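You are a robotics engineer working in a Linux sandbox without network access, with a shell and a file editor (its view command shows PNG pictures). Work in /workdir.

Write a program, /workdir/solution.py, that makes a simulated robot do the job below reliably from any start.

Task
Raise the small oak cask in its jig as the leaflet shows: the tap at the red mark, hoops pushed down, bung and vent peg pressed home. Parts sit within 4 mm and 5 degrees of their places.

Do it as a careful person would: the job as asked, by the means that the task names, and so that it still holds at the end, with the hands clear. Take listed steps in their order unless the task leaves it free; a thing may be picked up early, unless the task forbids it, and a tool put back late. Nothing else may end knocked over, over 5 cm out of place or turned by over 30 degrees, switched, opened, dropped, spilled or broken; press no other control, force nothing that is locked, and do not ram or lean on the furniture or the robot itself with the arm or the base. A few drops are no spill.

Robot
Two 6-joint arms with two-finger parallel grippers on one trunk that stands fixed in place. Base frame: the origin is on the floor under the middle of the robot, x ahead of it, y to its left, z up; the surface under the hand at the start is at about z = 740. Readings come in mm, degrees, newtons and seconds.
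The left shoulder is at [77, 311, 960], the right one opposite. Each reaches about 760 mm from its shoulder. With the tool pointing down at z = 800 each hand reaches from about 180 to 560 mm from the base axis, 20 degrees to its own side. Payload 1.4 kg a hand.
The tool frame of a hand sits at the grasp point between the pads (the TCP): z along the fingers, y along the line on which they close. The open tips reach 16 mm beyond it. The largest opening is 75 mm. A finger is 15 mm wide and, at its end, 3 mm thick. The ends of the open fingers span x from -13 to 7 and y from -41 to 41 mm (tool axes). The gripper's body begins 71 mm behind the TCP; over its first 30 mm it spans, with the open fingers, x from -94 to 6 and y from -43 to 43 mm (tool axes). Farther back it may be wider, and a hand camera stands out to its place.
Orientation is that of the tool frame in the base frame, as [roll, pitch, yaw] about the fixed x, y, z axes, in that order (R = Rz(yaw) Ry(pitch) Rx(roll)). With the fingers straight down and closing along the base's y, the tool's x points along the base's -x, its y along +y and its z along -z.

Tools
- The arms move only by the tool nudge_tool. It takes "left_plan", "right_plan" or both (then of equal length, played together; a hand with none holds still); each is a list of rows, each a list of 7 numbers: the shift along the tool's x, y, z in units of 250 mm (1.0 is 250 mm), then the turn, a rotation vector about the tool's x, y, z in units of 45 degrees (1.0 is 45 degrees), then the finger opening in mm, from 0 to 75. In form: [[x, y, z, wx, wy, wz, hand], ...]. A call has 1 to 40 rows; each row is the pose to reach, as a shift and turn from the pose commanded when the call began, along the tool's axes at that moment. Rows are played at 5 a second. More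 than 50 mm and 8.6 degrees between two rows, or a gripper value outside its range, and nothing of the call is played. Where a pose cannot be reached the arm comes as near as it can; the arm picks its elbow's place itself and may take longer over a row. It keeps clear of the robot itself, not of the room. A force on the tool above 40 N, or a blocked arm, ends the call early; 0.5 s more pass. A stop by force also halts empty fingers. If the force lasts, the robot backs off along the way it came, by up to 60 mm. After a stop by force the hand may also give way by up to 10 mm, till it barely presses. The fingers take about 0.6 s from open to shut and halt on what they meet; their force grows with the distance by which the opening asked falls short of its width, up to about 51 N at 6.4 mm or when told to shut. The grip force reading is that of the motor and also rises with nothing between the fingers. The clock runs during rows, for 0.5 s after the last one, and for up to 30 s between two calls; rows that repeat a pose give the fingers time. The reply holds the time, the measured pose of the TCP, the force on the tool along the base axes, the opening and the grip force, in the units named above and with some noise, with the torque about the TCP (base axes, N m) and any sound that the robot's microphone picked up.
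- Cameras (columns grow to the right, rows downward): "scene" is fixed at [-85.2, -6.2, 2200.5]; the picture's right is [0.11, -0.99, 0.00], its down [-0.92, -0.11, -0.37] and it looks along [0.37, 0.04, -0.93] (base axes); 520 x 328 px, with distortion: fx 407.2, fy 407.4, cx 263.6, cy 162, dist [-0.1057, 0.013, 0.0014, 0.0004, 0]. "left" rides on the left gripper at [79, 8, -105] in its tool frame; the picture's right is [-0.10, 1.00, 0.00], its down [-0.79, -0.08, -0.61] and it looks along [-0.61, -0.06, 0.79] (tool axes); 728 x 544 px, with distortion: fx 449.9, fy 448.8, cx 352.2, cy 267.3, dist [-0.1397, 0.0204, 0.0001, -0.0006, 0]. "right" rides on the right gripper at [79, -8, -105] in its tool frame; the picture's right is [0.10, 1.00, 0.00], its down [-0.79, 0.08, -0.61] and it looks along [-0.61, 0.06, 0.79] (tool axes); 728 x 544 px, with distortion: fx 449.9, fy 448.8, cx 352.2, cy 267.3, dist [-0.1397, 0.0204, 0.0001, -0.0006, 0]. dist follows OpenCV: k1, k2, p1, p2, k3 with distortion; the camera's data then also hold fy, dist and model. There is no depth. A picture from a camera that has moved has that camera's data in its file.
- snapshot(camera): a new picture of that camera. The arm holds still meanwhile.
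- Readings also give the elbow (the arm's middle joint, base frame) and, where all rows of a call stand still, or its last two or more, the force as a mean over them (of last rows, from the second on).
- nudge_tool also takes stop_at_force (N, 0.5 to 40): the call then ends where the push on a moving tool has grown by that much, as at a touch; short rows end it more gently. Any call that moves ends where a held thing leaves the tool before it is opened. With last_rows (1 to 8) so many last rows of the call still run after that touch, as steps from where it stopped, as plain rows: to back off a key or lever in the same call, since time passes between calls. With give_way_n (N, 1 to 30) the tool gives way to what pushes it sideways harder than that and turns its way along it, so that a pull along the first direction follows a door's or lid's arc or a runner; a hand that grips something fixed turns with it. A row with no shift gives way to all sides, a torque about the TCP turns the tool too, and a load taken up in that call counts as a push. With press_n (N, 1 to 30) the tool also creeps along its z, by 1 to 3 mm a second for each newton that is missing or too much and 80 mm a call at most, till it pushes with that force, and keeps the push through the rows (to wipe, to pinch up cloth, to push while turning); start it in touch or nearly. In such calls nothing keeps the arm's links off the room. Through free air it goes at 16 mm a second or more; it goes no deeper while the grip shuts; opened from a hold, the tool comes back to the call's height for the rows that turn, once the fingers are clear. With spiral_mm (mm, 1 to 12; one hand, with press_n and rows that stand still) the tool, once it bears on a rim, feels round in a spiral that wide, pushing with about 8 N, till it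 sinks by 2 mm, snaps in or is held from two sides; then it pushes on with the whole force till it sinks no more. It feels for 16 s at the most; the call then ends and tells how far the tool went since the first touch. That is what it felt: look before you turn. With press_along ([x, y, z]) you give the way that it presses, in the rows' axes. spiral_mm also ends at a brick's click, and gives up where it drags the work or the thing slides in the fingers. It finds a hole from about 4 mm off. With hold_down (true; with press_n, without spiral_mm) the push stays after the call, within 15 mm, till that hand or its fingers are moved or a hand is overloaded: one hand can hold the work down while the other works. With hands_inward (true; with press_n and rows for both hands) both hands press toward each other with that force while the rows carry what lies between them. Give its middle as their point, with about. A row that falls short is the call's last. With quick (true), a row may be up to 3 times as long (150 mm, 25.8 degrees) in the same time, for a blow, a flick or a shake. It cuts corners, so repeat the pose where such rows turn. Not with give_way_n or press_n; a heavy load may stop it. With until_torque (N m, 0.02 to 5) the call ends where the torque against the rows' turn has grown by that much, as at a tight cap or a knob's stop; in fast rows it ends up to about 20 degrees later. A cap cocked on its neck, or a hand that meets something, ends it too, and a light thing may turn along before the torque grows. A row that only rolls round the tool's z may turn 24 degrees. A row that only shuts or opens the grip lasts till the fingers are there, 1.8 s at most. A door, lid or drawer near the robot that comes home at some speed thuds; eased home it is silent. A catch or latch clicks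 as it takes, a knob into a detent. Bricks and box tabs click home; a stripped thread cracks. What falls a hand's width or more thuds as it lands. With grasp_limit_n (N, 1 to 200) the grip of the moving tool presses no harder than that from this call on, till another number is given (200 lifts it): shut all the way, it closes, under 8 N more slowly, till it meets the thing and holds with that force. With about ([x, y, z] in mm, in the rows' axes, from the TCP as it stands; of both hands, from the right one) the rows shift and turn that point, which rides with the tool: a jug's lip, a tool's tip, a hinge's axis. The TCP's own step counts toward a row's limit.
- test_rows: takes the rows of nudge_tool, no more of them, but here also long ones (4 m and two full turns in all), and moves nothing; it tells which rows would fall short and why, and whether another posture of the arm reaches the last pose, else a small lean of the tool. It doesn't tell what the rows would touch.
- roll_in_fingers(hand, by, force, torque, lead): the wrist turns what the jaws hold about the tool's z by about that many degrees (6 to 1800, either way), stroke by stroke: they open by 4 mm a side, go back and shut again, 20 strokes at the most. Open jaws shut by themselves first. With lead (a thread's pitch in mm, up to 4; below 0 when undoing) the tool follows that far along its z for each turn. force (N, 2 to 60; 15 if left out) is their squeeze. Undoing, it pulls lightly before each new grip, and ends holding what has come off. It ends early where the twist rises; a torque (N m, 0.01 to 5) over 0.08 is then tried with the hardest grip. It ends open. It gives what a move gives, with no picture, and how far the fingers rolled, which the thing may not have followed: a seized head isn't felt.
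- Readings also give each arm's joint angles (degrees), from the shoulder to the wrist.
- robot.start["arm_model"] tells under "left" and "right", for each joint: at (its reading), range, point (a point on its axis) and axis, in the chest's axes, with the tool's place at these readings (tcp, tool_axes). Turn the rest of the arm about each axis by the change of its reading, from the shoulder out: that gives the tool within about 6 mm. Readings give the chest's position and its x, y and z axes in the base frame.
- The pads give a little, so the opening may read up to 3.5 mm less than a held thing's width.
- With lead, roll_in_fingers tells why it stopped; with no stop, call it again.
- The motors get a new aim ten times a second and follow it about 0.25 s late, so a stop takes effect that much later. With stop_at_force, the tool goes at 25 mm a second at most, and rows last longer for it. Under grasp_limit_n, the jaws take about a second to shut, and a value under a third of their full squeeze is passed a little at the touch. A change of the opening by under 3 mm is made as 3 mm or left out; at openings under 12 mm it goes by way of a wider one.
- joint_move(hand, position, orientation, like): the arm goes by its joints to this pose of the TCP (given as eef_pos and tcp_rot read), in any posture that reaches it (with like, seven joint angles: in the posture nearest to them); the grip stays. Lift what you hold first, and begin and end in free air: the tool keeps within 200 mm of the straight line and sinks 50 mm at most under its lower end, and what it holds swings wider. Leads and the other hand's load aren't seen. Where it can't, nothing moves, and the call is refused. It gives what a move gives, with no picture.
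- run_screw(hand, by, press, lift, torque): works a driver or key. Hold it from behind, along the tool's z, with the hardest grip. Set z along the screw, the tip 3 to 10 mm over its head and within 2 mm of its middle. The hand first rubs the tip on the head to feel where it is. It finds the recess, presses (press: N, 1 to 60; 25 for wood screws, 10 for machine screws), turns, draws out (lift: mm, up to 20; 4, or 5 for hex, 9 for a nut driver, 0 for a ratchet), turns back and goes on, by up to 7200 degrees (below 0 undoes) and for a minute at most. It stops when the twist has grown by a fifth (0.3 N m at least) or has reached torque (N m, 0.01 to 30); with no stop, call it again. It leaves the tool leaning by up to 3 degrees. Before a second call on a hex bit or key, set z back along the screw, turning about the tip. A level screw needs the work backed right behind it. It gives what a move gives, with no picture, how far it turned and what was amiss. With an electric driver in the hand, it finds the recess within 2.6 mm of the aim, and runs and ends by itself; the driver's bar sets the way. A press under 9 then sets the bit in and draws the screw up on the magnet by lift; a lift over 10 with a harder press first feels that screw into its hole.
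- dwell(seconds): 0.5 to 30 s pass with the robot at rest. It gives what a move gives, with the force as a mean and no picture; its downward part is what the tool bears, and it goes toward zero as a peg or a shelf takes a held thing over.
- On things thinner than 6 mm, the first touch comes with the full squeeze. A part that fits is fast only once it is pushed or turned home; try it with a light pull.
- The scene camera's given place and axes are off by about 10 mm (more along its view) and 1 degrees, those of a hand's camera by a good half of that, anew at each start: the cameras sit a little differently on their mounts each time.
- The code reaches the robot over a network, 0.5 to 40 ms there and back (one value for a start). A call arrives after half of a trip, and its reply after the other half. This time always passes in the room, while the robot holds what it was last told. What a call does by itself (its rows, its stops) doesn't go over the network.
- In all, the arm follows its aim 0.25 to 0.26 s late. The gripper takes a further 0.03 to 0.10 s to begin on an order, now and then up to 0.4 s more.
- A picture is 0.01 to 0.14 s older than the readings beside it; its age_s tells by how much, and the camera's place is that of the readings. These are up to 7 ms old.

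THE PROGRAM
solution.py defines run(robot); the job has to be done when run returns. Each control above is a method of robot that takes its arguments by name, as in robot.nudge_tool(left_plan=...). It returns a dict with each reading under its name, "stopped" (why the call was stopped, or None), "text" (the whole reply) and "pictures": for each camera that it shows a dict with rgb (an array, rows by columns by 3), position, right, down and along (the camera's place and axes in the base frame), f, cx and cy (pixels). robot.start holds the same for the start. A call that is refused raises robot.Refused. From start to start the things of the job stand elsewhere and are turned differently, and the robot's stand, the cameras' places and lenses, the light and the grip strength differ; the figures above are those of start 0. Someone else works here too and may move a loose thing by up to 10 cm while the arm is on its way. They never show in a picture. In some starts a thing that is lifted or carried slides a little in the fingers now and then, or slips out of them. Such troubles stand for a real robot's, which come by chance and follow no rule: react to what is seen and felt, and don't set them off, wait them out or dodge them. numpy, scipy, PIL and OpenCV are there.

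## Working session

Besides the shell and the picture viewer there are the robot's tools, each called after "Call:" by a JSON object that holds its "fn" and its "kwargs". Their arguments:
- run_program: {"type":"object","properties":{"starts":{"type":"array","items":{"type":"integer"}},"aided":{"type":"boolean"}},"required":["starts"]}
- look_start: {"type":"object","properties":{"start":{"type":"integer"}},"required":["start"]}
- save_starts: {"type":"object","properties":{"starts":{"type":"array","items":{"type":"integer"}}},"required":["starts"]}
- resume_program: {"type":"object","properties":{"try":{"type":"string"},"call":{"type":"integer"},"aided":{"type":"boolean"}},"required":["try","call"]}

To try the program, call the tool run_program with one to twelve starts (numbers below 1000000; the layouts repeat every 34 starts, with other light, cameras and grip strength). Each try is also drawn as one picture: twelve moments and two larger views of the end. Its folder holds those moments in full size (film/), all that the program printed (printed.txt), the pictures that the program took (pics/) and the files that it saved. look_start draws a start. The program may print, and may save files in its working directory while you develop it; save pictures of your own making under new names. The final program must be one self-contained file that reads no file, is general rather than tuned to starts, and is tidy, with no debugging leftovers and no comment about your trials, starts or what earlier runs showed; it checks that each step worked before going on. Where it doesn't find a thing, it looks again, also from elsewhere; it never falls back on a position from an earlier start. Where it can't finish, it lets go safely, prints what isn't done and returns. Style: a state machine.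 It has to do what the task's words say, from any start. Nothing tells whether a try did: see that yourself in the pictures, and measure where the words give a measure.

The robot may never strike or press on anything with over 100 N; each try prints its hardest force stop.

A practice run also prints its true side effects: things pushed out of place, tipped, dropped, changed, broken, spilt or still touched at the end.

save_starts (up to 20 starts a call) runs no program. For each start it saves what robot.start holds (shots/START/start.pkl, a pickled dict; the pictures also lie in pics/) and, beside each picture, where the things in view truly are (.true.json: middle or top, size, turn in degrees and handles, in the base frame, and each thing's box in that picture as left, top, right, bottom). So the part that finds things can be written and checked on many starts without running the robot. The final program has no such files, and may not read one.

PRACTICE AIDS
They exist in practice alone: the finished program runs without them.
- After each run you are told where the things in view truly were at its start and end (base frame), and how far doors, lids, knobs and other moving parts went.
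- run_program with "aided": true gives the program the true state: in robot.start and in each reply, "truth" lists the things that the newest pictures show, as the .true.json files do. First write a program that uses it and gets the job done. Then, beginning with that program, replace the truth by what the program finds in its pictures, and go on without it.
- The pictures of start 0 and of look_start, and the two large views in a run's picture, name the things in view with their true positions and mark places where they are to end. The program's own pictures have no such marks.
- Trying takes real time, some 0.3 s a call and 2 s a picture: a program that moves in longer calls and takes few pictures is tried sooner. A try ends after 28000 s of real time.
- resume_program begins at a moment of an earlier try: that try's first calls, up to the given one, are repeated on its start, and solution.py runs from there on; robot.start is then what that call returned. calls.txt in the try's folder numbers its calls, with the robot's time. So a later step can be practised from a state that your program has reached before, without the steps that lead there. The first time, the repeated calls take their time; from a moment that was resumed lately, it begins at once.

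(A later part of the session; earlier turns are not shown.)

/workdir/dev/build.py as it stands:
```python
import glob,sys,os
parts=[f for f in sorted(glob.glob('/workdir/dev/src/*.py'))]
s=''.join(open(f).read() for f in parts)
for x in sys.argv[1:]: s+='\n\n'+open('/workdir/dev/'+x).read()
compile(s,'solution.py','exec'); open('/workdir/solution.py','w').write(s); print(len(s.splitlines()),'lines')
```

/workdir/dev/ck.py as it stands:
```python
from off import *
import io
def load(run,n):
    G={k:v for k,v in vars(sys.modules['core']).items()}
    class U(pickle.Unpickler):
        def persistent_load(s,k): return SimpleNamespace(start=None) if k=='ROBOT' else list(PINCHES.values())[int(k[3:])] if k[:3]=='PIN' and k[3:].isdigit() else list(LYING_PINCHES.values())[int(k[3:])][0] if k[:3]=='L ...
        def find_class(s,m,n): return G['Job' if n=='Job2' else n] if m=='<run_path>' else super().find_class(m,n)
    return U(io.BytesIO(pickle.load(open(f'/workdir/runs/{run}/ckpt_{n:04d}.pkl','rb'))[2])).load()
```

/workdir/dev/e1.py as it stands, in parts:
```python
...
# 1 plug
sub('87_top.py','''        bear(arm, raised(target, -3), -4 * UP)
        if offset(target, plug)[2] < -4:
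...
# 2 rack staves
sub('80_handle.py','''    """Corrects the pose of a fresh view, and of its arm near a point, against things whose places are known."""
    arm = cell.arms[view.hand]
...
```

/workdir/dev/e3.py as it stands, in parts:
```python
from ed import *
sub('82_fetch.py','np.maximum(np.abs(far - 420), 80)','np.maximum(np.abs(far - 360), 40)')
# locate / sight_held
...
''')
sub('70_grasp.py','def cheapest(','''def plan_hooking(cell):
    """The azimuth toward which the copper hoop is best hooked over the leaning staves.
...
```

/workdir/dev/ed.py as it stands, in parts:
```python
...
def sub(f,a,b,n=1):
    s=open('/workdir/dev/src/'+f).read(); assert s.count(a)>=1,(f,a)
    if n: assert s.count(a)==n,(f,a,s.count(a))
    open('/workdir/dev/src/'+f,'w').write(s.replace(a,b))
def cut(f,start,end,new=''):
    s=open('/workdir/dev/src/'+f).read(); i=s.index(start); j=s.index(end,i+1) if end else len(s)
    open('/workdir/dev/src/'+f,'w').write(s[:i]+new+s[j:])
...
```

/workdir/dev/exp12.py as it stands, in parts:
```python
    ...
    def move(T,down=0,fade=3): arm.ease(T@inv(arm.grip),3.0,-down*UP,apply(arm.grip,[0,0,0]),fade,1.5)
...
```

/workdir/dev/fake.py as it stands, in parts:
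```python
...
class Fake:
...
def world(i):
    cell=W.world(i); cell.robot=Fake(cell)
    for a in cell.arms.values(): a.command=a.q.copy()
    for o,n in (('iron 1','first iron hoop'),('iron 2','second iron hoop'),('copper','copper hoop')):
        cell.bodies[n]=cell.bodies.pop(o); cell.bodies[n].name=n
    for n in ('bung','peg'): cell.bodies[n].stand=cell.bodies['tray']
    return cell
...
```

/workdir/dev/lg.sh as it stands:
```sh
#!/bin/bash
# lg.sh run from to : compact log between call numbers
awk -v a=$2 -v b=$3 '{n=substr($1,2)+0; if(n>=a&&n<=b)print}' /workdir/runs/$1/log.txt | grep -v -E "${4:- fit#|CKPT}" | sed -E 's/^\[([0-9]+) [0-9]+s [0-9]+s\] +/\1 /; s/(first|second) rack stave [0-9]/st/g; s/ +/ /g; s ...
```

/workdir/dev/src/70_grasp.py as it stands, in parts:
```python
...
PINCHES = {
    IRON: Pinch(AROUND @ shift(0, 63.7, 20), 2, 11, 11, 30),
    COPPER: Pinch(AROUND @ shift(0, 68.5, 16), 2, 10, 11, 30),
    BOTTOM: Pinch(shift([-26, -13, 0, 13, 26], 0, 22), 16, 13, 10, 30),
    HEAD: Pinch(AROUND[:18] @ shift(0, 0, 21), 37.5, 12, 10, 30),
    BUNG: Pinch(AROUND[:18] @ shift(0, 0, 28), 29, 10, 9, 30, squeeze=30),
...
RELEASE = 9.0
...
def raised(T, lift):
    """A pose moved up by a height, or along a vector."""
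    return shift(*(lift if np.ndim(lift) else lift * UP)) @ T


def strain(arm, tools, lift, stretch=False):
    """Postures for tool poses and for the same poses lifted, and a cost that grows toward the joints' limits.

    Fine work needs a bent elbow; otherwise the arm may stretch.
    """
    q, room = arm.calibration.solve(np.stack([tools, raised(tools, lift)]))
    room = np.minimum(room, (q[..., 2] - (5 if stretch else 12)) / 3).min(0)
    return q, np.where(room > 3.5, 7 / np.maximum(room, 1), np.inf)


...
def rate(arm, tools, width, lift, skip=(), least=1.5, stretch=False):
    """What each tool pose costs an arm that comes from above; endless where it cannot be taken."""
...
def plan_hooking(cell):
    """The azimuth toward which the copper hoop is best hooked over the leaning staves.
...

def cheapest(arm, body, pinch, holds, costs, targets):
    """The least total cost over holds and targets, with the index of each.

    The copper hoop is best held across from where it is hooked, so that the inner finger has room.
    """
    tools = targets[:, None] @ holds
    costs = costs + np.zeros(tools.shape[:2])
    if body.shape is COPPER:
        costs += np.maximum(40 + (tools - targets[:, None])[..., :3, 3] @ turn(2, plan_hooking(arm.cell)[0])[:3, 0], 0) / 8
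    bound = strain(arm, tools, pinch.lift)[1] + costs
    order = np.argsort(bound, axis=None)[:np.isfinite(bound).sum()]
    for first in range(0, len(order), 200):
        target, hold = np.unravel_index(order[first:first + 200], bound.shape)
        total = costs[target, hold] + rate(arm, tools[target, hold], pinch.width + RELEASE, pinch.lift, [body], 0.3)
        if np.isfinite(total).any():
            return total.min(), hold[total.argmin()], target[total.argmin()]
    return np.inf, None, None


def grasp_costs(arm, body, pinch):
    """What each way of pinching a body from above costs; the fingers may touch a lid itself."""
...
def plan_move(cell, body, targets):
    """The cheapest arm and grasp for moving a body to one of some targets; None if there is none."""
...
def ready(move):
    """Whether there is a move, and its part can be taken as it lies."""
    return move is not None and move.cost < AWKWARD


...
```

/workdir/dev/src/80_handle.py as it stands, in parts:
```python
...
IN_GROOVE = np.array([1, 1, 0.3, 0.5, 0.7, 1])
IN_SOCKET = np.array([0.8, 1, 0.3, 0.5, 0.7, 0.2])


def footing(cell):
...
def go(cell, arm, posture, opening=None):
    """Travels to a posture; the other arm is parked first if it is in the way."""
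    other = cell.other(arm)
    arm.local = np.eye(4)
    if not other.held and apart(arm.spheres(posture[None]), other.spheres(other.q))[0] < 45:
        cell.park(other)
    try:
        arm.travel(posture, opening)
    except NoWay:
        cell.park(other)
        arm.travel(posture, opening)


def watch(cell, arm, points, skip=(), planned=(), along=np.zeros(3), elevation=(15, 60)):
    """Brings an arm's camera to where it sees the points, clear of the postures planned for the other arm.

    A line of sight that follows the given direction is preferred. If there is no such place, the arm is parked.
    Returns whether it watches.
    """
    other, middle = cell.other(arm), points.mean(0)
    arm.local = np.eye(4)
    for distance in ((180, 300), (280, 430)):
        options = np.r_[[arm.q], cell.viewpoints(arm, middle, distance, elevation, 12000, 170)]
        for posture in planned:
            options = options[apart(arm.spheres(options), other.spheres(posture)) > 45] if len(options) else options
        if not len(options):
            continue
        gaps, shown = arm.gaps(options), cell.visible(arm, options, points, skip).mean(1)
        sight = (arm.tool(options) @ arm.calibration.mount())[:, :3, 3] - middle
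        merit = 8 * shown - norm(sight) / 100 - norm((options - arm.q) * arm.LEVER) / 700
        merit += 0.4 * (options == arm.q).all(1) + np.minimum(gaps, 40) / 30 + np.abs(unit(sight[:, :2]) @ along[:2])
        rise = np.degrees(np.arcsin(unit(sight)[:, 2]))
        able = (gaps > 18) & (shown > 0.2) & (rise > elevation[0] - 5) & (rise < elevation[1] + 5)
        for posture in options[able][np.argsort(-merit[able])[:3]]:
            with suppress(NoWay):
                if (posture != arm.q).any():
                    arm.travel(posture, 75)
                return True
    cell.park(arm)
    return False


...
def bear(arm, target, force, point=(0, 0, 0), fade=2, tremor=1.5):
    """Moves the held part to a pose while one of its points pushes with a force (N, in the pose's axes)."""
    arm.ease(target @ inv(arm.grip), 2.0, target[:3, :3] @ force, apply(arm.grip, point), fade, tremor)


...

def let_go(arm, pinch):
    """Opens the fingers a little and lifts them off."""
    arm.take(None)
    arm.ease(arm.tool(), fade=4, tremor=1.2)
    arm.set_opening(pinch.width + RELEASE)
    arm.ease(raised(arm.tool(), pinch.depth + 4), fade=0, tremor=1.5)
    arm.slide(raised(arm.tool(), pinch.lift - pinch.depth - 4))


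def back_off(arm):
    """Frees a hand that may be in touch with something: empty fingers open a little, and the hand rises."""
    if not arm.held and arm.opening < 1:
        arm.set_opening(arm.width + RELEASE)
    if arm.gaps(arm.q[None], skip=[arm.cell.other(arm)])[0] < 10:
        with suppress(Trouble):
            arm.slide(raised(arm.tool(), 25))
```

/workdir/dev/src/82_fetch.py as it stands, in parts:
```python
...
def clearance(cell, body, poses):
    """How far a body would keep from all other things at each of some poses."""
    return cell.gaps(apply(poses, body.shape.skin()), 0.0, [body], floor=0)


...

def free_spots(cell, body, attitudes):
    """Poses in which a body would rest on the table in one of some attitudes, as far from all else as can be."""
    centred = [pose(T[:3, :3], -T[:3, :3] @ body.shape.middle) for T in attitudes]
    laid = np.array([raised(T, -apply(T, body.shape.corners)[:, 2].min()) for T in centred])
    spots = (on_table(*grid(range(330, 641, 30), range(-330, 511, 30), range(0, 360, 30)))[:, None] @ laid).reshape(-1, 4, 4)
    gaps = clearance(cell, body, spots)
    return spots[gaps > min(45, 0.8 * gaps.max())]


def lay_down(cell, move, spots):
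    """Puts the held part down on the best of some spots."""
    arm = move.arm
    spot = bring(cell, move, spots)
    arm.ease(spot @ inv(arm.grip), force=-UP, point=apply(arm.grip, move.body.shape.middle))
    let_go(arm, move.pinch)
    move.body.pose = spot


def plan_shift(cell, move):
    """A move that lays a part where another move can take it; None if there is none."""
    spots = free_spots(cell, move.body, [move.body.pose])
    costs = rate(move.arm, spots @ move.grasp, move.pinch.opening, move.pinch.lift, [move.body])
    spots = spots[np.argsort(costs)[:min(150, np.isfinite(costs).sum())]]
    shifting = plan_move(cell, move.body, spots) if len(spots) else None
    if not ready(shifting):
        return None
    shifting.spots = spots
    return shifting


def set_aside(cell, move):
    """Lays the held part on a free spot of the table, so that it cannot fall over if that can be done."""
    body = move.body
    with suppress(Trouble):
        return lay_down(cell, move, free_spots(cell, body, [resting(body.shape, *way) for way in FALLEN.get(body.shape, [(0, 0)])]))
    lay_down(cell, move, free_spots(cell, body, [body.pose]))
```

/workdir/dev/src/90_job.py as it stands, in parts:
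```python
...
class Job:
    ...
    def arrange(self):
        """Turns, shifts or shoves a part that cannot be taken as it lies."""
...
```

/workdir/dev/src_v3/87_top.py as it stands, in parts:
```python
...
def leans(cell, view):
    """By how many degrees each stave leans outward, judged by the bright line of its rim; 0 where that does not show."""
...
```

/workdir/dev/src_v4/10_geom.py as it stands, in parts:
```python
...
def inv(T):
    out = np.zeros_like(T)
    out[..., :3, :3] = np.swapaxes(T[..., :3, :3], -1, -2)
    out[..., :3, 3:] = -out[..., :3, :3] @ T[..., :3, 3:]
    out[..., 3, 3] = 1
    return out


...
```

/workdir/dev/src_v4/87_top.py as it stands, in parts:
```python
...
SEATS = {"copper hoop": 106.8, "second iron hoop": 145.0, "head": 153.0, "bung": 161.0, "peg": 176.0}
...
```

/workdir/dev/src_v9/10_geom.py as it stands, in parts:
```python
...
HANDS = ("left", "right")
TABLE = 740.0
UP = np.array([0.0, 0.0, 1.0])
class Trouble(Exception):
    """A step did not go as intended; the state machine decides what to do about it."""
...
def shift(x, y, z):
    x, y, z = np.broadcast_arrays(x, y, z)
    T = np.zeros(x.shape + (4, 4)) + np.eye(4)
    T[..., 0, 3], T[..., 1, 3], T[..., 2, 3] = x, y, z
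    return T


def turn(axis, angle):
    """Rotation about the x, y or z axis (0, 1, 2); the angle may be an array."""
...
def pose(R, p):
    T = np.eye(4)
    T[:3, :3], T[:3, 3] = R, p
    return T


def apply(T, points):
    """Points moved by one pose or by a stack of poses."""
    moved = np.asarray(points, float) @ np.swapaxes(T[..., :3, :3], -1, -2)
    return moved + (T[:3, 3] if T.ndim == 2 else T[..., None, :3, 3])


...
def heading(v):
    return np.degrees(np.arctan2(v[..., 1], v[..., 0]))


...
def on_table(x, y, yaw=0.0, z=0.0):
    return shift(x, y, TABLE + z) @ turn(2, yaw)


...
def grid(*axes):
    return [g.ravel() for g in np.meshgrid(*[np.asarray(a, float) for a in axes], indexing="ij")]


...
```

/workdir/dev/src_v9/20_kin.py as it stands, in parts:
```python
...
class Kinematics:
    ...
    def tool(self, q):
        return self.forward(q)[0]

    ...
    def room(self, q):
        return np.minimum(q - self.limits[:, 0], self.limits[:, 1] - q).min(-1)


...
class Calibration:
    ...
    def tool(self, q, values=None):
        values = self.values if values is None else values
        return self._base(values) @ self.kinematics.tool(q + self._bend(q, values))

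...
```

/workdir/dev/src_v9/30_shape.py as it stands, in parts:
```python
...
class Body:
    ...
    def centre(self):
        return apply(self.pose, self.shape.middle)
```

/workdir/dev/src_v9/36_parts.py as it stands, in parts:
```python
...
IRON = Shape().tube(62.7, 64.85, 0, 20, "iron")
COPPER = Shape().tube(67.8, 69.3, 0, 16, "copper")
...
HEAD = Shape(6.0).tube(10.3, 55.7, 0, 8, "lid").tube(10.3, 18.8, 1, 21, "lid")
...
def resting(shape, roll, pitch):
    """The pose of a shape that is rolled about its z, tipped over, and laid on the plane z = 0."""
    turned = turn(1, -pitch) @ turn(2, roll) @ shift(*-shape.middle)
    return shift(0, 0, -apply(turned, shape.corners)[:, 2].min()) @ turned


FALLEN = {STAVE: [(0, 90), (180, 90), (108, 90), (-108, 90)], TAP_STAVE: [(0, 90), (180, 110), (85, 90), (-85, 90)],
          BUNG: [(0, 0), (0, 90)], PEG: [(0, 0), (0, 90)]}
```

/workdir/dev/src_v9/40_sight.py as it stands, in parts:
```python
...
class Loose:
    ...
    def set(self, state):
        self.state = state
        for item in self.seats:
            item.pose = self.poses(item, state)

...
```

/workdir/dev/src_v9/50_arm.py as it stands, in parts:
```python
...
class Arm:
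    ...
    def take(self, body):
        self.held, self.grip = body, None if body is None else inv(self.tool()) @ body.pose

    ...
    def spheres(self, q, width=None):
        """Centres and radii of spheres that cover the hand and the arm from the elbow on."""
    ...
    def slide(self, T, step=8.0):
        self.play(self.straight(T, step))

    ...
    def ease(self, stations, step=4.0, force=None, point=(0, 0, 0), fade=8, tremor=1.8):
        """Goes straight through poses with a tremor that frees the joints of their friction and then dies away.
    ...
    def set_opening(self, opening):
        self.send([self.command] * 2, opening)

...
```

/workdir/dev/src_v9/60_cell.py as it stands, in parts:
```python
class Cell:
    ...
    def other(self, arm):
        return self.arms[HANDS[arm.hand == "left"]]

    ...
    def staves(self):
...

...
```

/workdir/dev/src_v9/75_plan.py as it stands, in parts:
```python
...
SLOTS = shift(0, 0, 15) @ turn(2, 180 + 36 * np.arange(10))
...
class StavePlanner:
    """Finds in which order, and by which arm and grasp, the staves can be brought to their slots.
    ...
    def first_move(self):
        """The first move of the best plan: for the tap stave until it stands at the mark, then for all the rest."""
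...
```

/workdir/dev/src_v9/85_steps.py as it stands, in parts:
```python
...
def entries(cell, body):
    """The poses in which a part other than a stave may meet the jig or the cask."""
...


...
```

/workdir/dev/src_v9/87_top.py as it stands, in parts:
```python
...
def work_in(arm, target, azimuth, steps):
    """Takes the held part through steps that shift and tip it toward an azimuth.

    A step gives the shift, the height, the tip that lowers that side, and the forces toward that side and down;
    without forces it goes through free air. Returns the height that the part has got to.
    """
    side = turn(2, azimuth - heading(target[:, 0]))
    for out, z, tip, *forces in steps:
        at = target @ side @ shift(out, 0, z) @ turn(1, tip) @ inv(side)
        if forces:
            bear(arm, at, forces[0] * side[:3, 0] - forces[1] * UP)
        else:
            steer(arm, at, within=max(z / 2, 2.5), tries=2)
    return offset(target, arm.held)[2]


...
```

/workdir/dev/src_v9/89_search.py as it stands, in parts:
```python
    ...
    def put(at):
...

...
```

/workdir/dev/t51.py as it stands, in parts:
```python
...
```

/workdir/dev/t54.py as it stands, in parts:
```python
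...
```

```bash
cd /workdir/dev; ./lg.sh 050_start38 70 97 " fit#|CKPT" 170; cat > t56.py <<'E'
from ck import *
import glob
for d in sorted(glob.glob('/workdir/runs/050*'))+sorted(glob.glob('/workdir/runs/048*')):
    run=os.path.basename(d); n=int(sorted(glob.glob(d+'/ckpt*'))[0][-8:-4]); cell=load(run,n).cell
    fits,log,_=pickle.load(open(d+'/fits.pkl','rb')); out=[]; held=None
    for k,e in enumerate(log):
        if e[0]=='ease' and e[7]: held=e[7]
        if e[0]=='ease' and e[7] is None and e[9]==0 and e[10]==1.5:
            f=lambda q:cell.arms[e[2]].calibration.tool(q)[:3,3]
            nx=log[k+1]; up=f(nx[3])[2]-f(e[3])[2] if nx[0]=='play' else np.nan
            out.append('%s %d/%d/%d'%(held.split()[-1][:4] if 'rack' not in held else 's',(f(e[4])-f(e[3]))[2],(f(e[5])-f(e[3]))[2],up))
    print(run[-7:],'; '.join(out))
E
python t56.py
```

```text
70 reached first iron hoop left lean 35 skew 0 err [1.2 0.3 -1.6]
71 shut 2.30
73 picked first iron hoop left w 2.30 q [-1.9 60.1 49.6 39.6 14.9 25.1]
76 locate first iron hoop 0.96/0.15/66 [1.2 0.4 49.1] [-0.6 -0.7] -20.10
79 steer [1.7 -1.9 1.5]
81 locate first iron hoop 0.94/0.25/66 [0.9 -3.4 32.9] [-0.5 0.4] -20.30
84 steer [-0.2 0.4 -0.3]
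85 bear [-0. -0. -2.5] -> [0.2 -1. 14.2] [0.2 0.3] -19.90 w 2.30
91 locate first iron hoop 0.90/0.49/33 [0.3 0.8 14.6] [0.3 -0.4] -20.00
92 DONE first iron hoop jig ('iron hoop', array([-4., 6., 0.]), -142.0, 0) ----------
92 STATE arrange
97 REPLY nudge_tool stopped in row 40 (left hand): the arm was blocked; the commanded pose is now the measured one []
97 TROUBLE arrange 2 Trouble('the left arm was stopped in row 40 (left hand): the arm was blocked; the commanded pose is now the measured one')
97 STATE recover
start37 hoop 14/13/27; bott 16/12/24; s 21/20/34; s 21/21/36; s 21/21/34; s 21/19/33; s 21/21/37; s 21/21/38; s 21/22/35; s 21/19/32; s 21/20/37; s 21/19/31
start38 hoop 14/0/0; bott 16/13/19; s 21/20/33; s 21/22/46; s 21/20/33; s 21/30/46; s 21/20/33; s 21/23/33; s 26/19/35
start40 hoop 14/11/22
start42 hoop 15/12/22
start46 hoop 14/12/25; bott 16/13/24; s 21/18/32; s 21/23/42; s 21/19/31; s 21/20/35; s 21/19/36; s 21/21/37; s 21/20/32; s 21/20/33; s 21/19/33; s 21/18/30; hoop 13/9/20; hoop 13/11/24; hoop 13/14/29
start51 hoop 14/11/25; bott 16/14/25; s 21/17/31; s 21/18/32; s 20/16/27; s 21/18/31; s 21/18/25; s 21/18/30; s 21/17/31; s 21/19/28; s 21/17/30; s 21/18/30; s 21/19/30; s 21/20/32; hoop 13/14/30; hoop 13/11/22; hoop 14/10/22; head 15/11/23; bung 13/16/35; bung 16/11/23; peg 16/9/19
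start52 hoop 14/12/27
start64 hoop 14/13/26; bott 16/13/23; s 21/15/33; s 21/17/32; s 21/21/40; s 19/16/30; s 21/22/34; s 21/24/39; s 21/20/33; s 21/25/44; s 21/22/40; s 21/21/38; s 21/18/33; s 21/18/31; hoop 13/11/28; hoop 14/14/26; head 15/14/29; bung 13/11/29; peg 16/11/26
start34 hoop 14/12/27; bott 16/15/26; s 21/20/33; s 21/14/30; s 21/22/37; s 21/22/37; s 21/23/42; s 21/17/32; s 21/19/35; s 21/17/31; s 21/21/38; s 16/12/42; s 21/16/27; hoop 13/9/30; hoop 14/10/23; head 15/13/24; bung 13/14/31; peg 16/14/28
start41 hoop 14/12/26; bott 16/12/24; s 21/14/27; s 21/18/31; s 21/17/31; s 21/18/34; s 21/20/33; s 21/18/32; s 21/19/33; s 21/21/33; s 21/20/34; s 21/22/35; s 21/21/36; s 21/17/30; hoop 13/15/30; hoop 14/12/25; head 15/11/25; bung 13/13/28; peg 16/1/1
start47 hoop 14/14/27; bott 16/10/19; s 21/20/34; s 21/24/51; s 21/23/38; s 21/22/39; s 21/18/31; s 21/25/39; s 21/19/33; s 21/18/32; s 21/21/40; s 21/18/29; hoop 13/9/18; hoop 13/17/33; hoop 15/13/26; hoop 14/14/29; head 15/14/25; bung 13/11/29; peg 16/15/33
start55 hoop 15/11/25; bott 16/10/18; s 21/17/28; s 21/22/39; s 19/20/33; s 21/18/31; s 21/14/27; s 21/21/38; s 21/19/33; s 21/21/35; s 21/21/34; s 21/20/32; s 21/23/40
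```

```bash
cd /workdir/dev; python - <<'E'
from ed import *
cut('80_handle.py','def let_go(arm, pinch):','def back_off(','''def let_go(arm, pinch):
    """Opens the fingers a little and lifts them off. If they jam between other things, they open less."""
    arm.take(None)
    arm.ease(arm.tool(), fade=4, tremor=1.2)
    low, rise = arm.tool(), pinch.depth + 4
    for slack in (RELEASE, 3.5):
        arm.set_opening(pinch.width + slack)
        arm.ease(raised(low, rise), fade=0, tremor=1.5)
        if arm.tool()[2, 3] - low[2, 3] > 0.4 * rise:
            return arm.slide(raised(arm.tool(), pinch.lift - rise))
    raise Trouble(f"the {arm.hand} fingers do not come free")


''')
sub('80_handle.py','other.spheres(other.q))[0] < 45','other.spheres(other.q))[0] < BERTH')
sub('80_handle.py','other.spheres(posture)) > 45]','other.spheres(posture)) > BERTH]')
sub('80_handle.py','IN_SOCKET = np.array([0.8, 1, 0.3, 0.5, 0.7, 0.2])\n','IN_SOCKET = np.array([0.8, 1, 0.3, 0.5, 0.7, 0.2])\nBERTH = 62.0        # what a resting arm keeps from a working one\n')
sub('70_grasp.py','''def strain(arm, tools''','''def tipped(T, azimuth, out, z, tip):
    """Upright poses shifted toward an azimuth and up, and tipped so that that side is lower."""
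    side = turn(2, azimuth - heading(T[..., 0]))
    return T @ side @ shift(out, 0, z) @ turn(1, tip) @ inv(side)


def strain(arm, tools''')
cut('70_grasp.py','def cheapest(','    bound = strain','''def leeway(arm, body, holds, targets):
    """What holds cost in view of how a part is tipped on top of the cask.

    The copper hoop is best held across from where it is hooked, so that the inner finger has room.
    """
    if body.shape is not COPPER:
        outward = tipped(targets, heading(targets[0, :3, 3] - arm.kinematics.base), 5, 13, 5)
        return np.minimum(strain(arm, outward[:, None] @ holds, 0)[1], 4)
    azimuth, hooked, _ = plan_hooking(arm.cell)
    toward = (targets[:, None] @ holds - targets[:, None])[..., :3, 3] @ turn(2, azimuth)[:3, 0]
    return np.maximum(40 + toward, 0) / 8 + strain(arm, tipped(raised(targets, hooked), azimuth, 0, 13, 8)[:, None] @ holds, -13)[1]


def cheapest(arm, body, pinch, holds, costs, targets):
    """The least total cost over holds and targets, with the index of each."""
    tools = targets[:, None] @ holds
    costs = costs + np.zeros(tools.shape[:2])
    if body.shape in (IRON, COPPER, HEAD) and (targets[:, 2, 3] > TABLE + 100).any():
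        costs += leeway(arm, body, holds, targets)
''')
sub('87_top.py','''    side = turn(2, azimuth - heading(target[:, 0]))
    for out, z, tip, *forces in steps:
        at = target @ side @ shift(out, 0, z) @ turn(1, tip) @ inv(side)
        if forces:
            bear(arm, at, forces[0] * side[:3, 0] - forces[1] * UP)
''','''    side = turn(2, azimuth - heading(target[:, 0]))[:3, 0]
    for out, z, tip, *forces in steps:
        at = tipped(target, azimuth, out, z, tip)
        if forces:
            bear(arm, at, forces[0] * side - forces[1] * UP)
''')
cut('82_fetch.py','def free_spots(','def lay_down','''def free_spots(cell, body, attitudes, margin):
    """Poses in which a body would rest on the table in one of some attitudes, with a margin from all else."""
    centred = [pose(T[:3, :3], -T[:3, :3] @ body.shape.middle) for T in attitudes]
    laid = np.array([raised(T, -apply(T, body.shape.corners)[:, 2].min()) for T in centred])
    spots = (on_table(*grid(range(330, 691, 30), range(-390, 511, 30), range(0, 360, 30)))[:, None] @ laid).reshape(-1, 4, 4)
    return spots[clearance(cell, body, spots) > margin]


''')
cut('82_fetch.py','def plan_shift(',None,'''def plan_shift(cell, move):
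    """A move that lays a part where another move can take it; None if there is none."""
    for margin in (40, 14):
        spots = free_spots(cell, move.body, [move.body.pose], margin)
        costs = rate(move.arm, spots @ move.grasp, move.pinch.opening, move.pinch.lift, [move.body])
        spots = spots[np.argsort(costs)[:min(150, np.isfinite(costs).sum())]]
        shifting = plan_move(cell, move.body, spots) if len(spots) else None
        if ready(shifting):
            shifting.spots = spots
            return shifting
    return None


def set_aside(cell, move):
    """Lays the held part on a free spot of the table, so that it cannot fall over if that can be done."""
    body = move.body
    lowest = [resting(body.shape, *way) for way in FALLEN.get(body.shape, [(0, 0)])]
    for attitudes, margin in ((lowest, 45), (lowest, 12), ([body.pose], 12)):
        if move.arm.held:
            with suppress(Trouble):
                return lay_down(cell, move, free_spots(cell, body, attitudes, margin))
    raise Trouble(f"the {body.name} cannot be laid aside")
''')
E
python t54.py; cat > t57.py <<'E'
from fake import *
import fake, ck, t51
run,n=sys.argv[1],int(sys.argv[2])
cell=ck.load(run,n).cell; cell.robot=Fake(cell); B=cell.bodies; jig=B['jig']; out=[]
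for a in cell.arms.values(): a.held=None; a.q=np.r_[18.0*(1 if a.hand=='left' else -1),a.FOLDED]; a.command=a.q.copy()
def home(n): b=B[n]; b.pose=jig.pose@shift(0,0,SEATS[n])@turn(2,90); b.stand=jig
home('first iron hoop'); home('bottom')
P=StavePlanner(cell)
for h in HANDS:
    w=np.array([a.hand==h for a,_,_ in P.ways]); print(h,'put',P.put[w].min(0)[:10].round(1),'take',P.take[w].min(0)[10:].round(1))
try:
    while any(s.stand is not jig for s in cell.staves()):
        m=StavePlanner(cell).first_move(); m.body.pose=jig.pose@SLOTS[m.slot]; m.body.stand=jig; out.append('%s%d(%d)'%(m.arm.hand[0],m.slot,m.pinch.leans[np.abs(m.pinch.poses-m.grasp).sum((1,2)).argmin()]))
except Trouble as e: out.append('FAIL')
print(*out)
for k,s in enumerate(cell.staves()): s.pose=jig.pose@SLOTS[k]; s.stand=jig
for n in ('copper hoop','second iron hoop','head','bung','peg'):
    print(n,B[n].centre()); t51.arrange(cell,B[n]); home(n)
E
python t57.py 050_start42 87
```

```text
050_start37 [481.15  84.33] right 3.706878458886361 1.3616505173265012 az 27 [9. 5. 0.] fingers 166.32507952607554 tool z [ 0.24  0.66 -0.71]
   plain [ 46.03  32.53  69.57  31.35 -16.02 -19.1 ] 57.57379729375285
   up [ 46.02  31.27  64.6   37.58 -16.03 -19.11] 52.600544453549915
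   hook13 [ 44.78  41.87  46.62  52.49 -18.72 -18.55] 34.61562488208378
   drawn [ 45.35  38.65  55.    47.16 -18.39 -18.05] 43.00185250880473
050_start46 [485.72  88.52] right 3.5982415111948094 1.3483747565367001 az 81 [ 2. 13.  0.] fingers -76.6913866120705 tool z [ 0.67  0.24 -0.71]
   plain [38.83 33.78 67.91 33.11 12.32 16.38] 55.91053110244576
   up [38.81 32.68 62.74 39.37 12.31 16.37] 50.741629401833144
   hook13 [41.79 41.65 47.89 51.04 18.2  15.18] 35.894025141034696
   drawn [40.54 38.8  55.7  45.76 17.43 14.13] 43.69695814348519
left put [0.4 0.3 0.3 0.4 0.9 0.9 0.4 0.3 0.3 0.8] take [0.6 0.5 0.5 0.5 0.5 1.5 2.1 2.9 4.  inf]
right put [0.5 0.8 0.6 0.4 0.5 2.1 1.3 1.8 0.6 0.4] take [inf inf inf 5.4 3.9 0.5 0.4 0.4 0.6 0.7]
l0(35) r4(55) l5(45) r4(60) l6(45) r3(50) l7(35) l9(40) l8(30) l2(60) l1(30)
copper hoop [ 738.45 -305.27  748.02]
  ready right 6.0 [ 738.45 -305.27  748.02]
second iron hoop [760.55 506.88 750.01]
  turn False shove [-58. -69.] left lean 45.0 x [ 0.3  -0.94 -0.18] spot [-26. -31.   2.] 7.5
  ready left 3.6 [702.7  437.93 750.01]
head [ 716.05 -128.28  750.06]
  ready right 9.0 [ 716.05 -128.28  750.06]
bung [ 448.48 -407.1   761.07]
  ready right 3.9 [ 448.48 -407.1   761.07]
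peg [ 491.85 -430.95  765.41]
  ready right 3.9 [ 491.85 -430.95  765.41]
```

```bash
cd /workdir/dev; (python t42.py 3 4 6 12 17 21 > /tmp/a.txt 2>&1 &) ; python t42.py 0 1 2 18 20 27 > /tmp/b.txt 2>&1; sleep 20; cat /tmp/a.txt /tmp/b.txt
```

```text
3 fir:l2 turn bot:l3 r0 r4 l5 l6 r3 l9 l8 l7 l2 l1 cop:r4W sec:l3W hea:r4W bun:r3W peg:r3W 33
4 fir:l3 NOTURN NOT-READY:bottom61 l0 l3 l5 l3 r4 r9 l6 l7 l8 l3 l1 l2 NOT-READY:copper hoop62 sec:l3W hea:l3W bun:r3W peg:r3W 33
6 fir:l3 NOTURN NOT-READY:bottom61 l0 l3 l5 l2 r4 l6 l7 l3 l2 l1 r8 r9 NOT-READY:copper hoop62 sec:l3W hea:r5W bun:r3W peg:r3W 35
12 fir:l2 turn bot:l3 l0 r4 l5 l6 r3 r9 l8 l7 l1 l2 cop:r4W sec:l2W hea:l3W bun:r3W peg:r3W 33
17 fir:l3 turn bot:l3 l0 l6 l5 l2 r4 l9 l6 l7 l8 l1 l3 l2 NOT-READY:copper hoop62 sec:l4W hea:l3W bun:r3W peg:r3W 32
0 fir:l2 turn bot:l3 l0 r4 l9 l8 l5 l6 l7 l1 l3 l2 cop:r4W sec:l3W hea:l3W bun:r3W peg:r3W 30
1 fir:l2 turn bot:l3 l0 r9 r4 l8 l5 l6 l7 l3 l1 l2 cop:r4W sec:l3W hea:r4W bun:r3W peg:r3W 30
2 fir:l2 turn bot:l4 l0 l3 l5 l3 r4 r9 l6 l8 l7 l3 l2 l1 NOT-READY:copper hoop62 sec:l3W hea:r5W bun:r3W peg:r3W 29
18 fir:l2 NOTURN NOT-READY:bottom61 l0 l3 l5 r3 r4 r9 l6 l7 l8 l3 l2 l1 NOT-READY:copper hoop62 sec:l3W hea:r5W bun:r3W peg:r3W 28
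20 fir:l3 NOTURN NOT-READY:bottom61 l0 l6 l5 l2 l6 r4 l9 l7 l8 l1 l3 l2 NOT-READY:copper hoop62 sec:l4W hea:r5W bun:r3W peg:r3W 28
27 fir:l3 NOTURN NOT-READY:bottom61 l0 l3 l5 l6 l3 r4 l9 l8 l7 l2 l1 NOT-READY:copper hoop62 sec:l3W hea:r5W bun:r3W peg:r3W 28
```

```bash
cd /workdir/dev; cat > t58.py <<'E'
from fake import *
import t51
for i in map(int,sys.argv[1:]):
    cell=world(i); B=cell.bodies; jig=B['jig']; jig.pose=on_table(490 if jig.pose[0,3]<525 else 540,90)
    for n in ('first iron hoop','bottom'): B[n].pose=jig.pose@shift(0,0,SEATS[n])@turn(2,90); B[n].stand=jig
    for k,s in enumerate(cell.staves()): s.pose=jig.pose@SLOTS[k]; s.stand=jig
    b=B['copper hoop']; arm=cell.arms['right']; p=PINCHES[COPPER]; c=grasp_costs(arm,b,p); ok=c<60; T=entries(cell,b)
    print(i,b.centre(),plan_hooking(cell),'pick leans',sorted(set(p.leans[ok].astype(int).tolist())))
    lw=leeway(arm,b,p.holds[:38],T); r=rate(arm,(T[:,None]@p.holds[:38]).reshape(-1,4,4),11,30,[b],0.3).reshape(lw.shape)
    print('  hook',p.leans[:38][np.isfinite(lw).any(0)],'\n  place',p.leans[:38][np.isfinite(r).any(0)],'\n  both',p.leans[:38][np.isfinite(r+lw).any(0)],(r+lw).min(0)[np.isfinite(r+lw).any(0)])
    t51.arrange(cell,b)
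E
python t58.py 2 6
```

```text
2 [ 606. -267.  748.] (27, array([8., 4., 0.]), array([0., 0., 0.])) pick leans [-20, -15, -10, -5, 0, 5, 10, 15, 20, 25, 30, 35, 40, 45]
  hook [50. 55. 60. 65. 70. 50. 55. 60. 65. 70.] 
  place [40. 45. 50. 55. 60. 65. 70. 40. 45. 50. 55. 60. 65. 70.] 
  both [50. 55. 60. 65. 70. 50. 55. 60. 65. 70.] [1.85 1.36 1.16 1.05 0.99 2.41 1.5  1.25 1.12 1.04]
  shift right 1.5
6 [ 761. -291.  748.] (27, array([8., 4., 0.]), array([0., 0., 0.])) pick leans []
  hook [50. 55. 60. 65. 70. 50. 55. 60. 65. 70.] 
  place [40. 45. 50. 55. 60. 65. 70. 40. 45. 50. 55. 60. 65. 70.] 
  both [50. 55. 60. 65. 70. 50. 55. 60. 65. 70.] [1.85 1.35 1.16 1.05 0.99 2.41 1.5  1.25 1.12 1.04]
  turn False shove [-90.   0.] right lean 33.0 x [ 0.05 -0.99 -0.14] spot [-57.   0.   4.] 5.6
  shift right 2.0
```

```bash
cd /workdir/dev; python build.py dbg.py job.py; pgrep -af mem | head -3; tail -1 /tmp/mem.txt
```

```text
2955 lines
15001 timeout 50000 /workdir/dev/mem.sh
15003 /bin/bash /workdir/dev/mem.sh
19:33:44 3485 1.43 310
```

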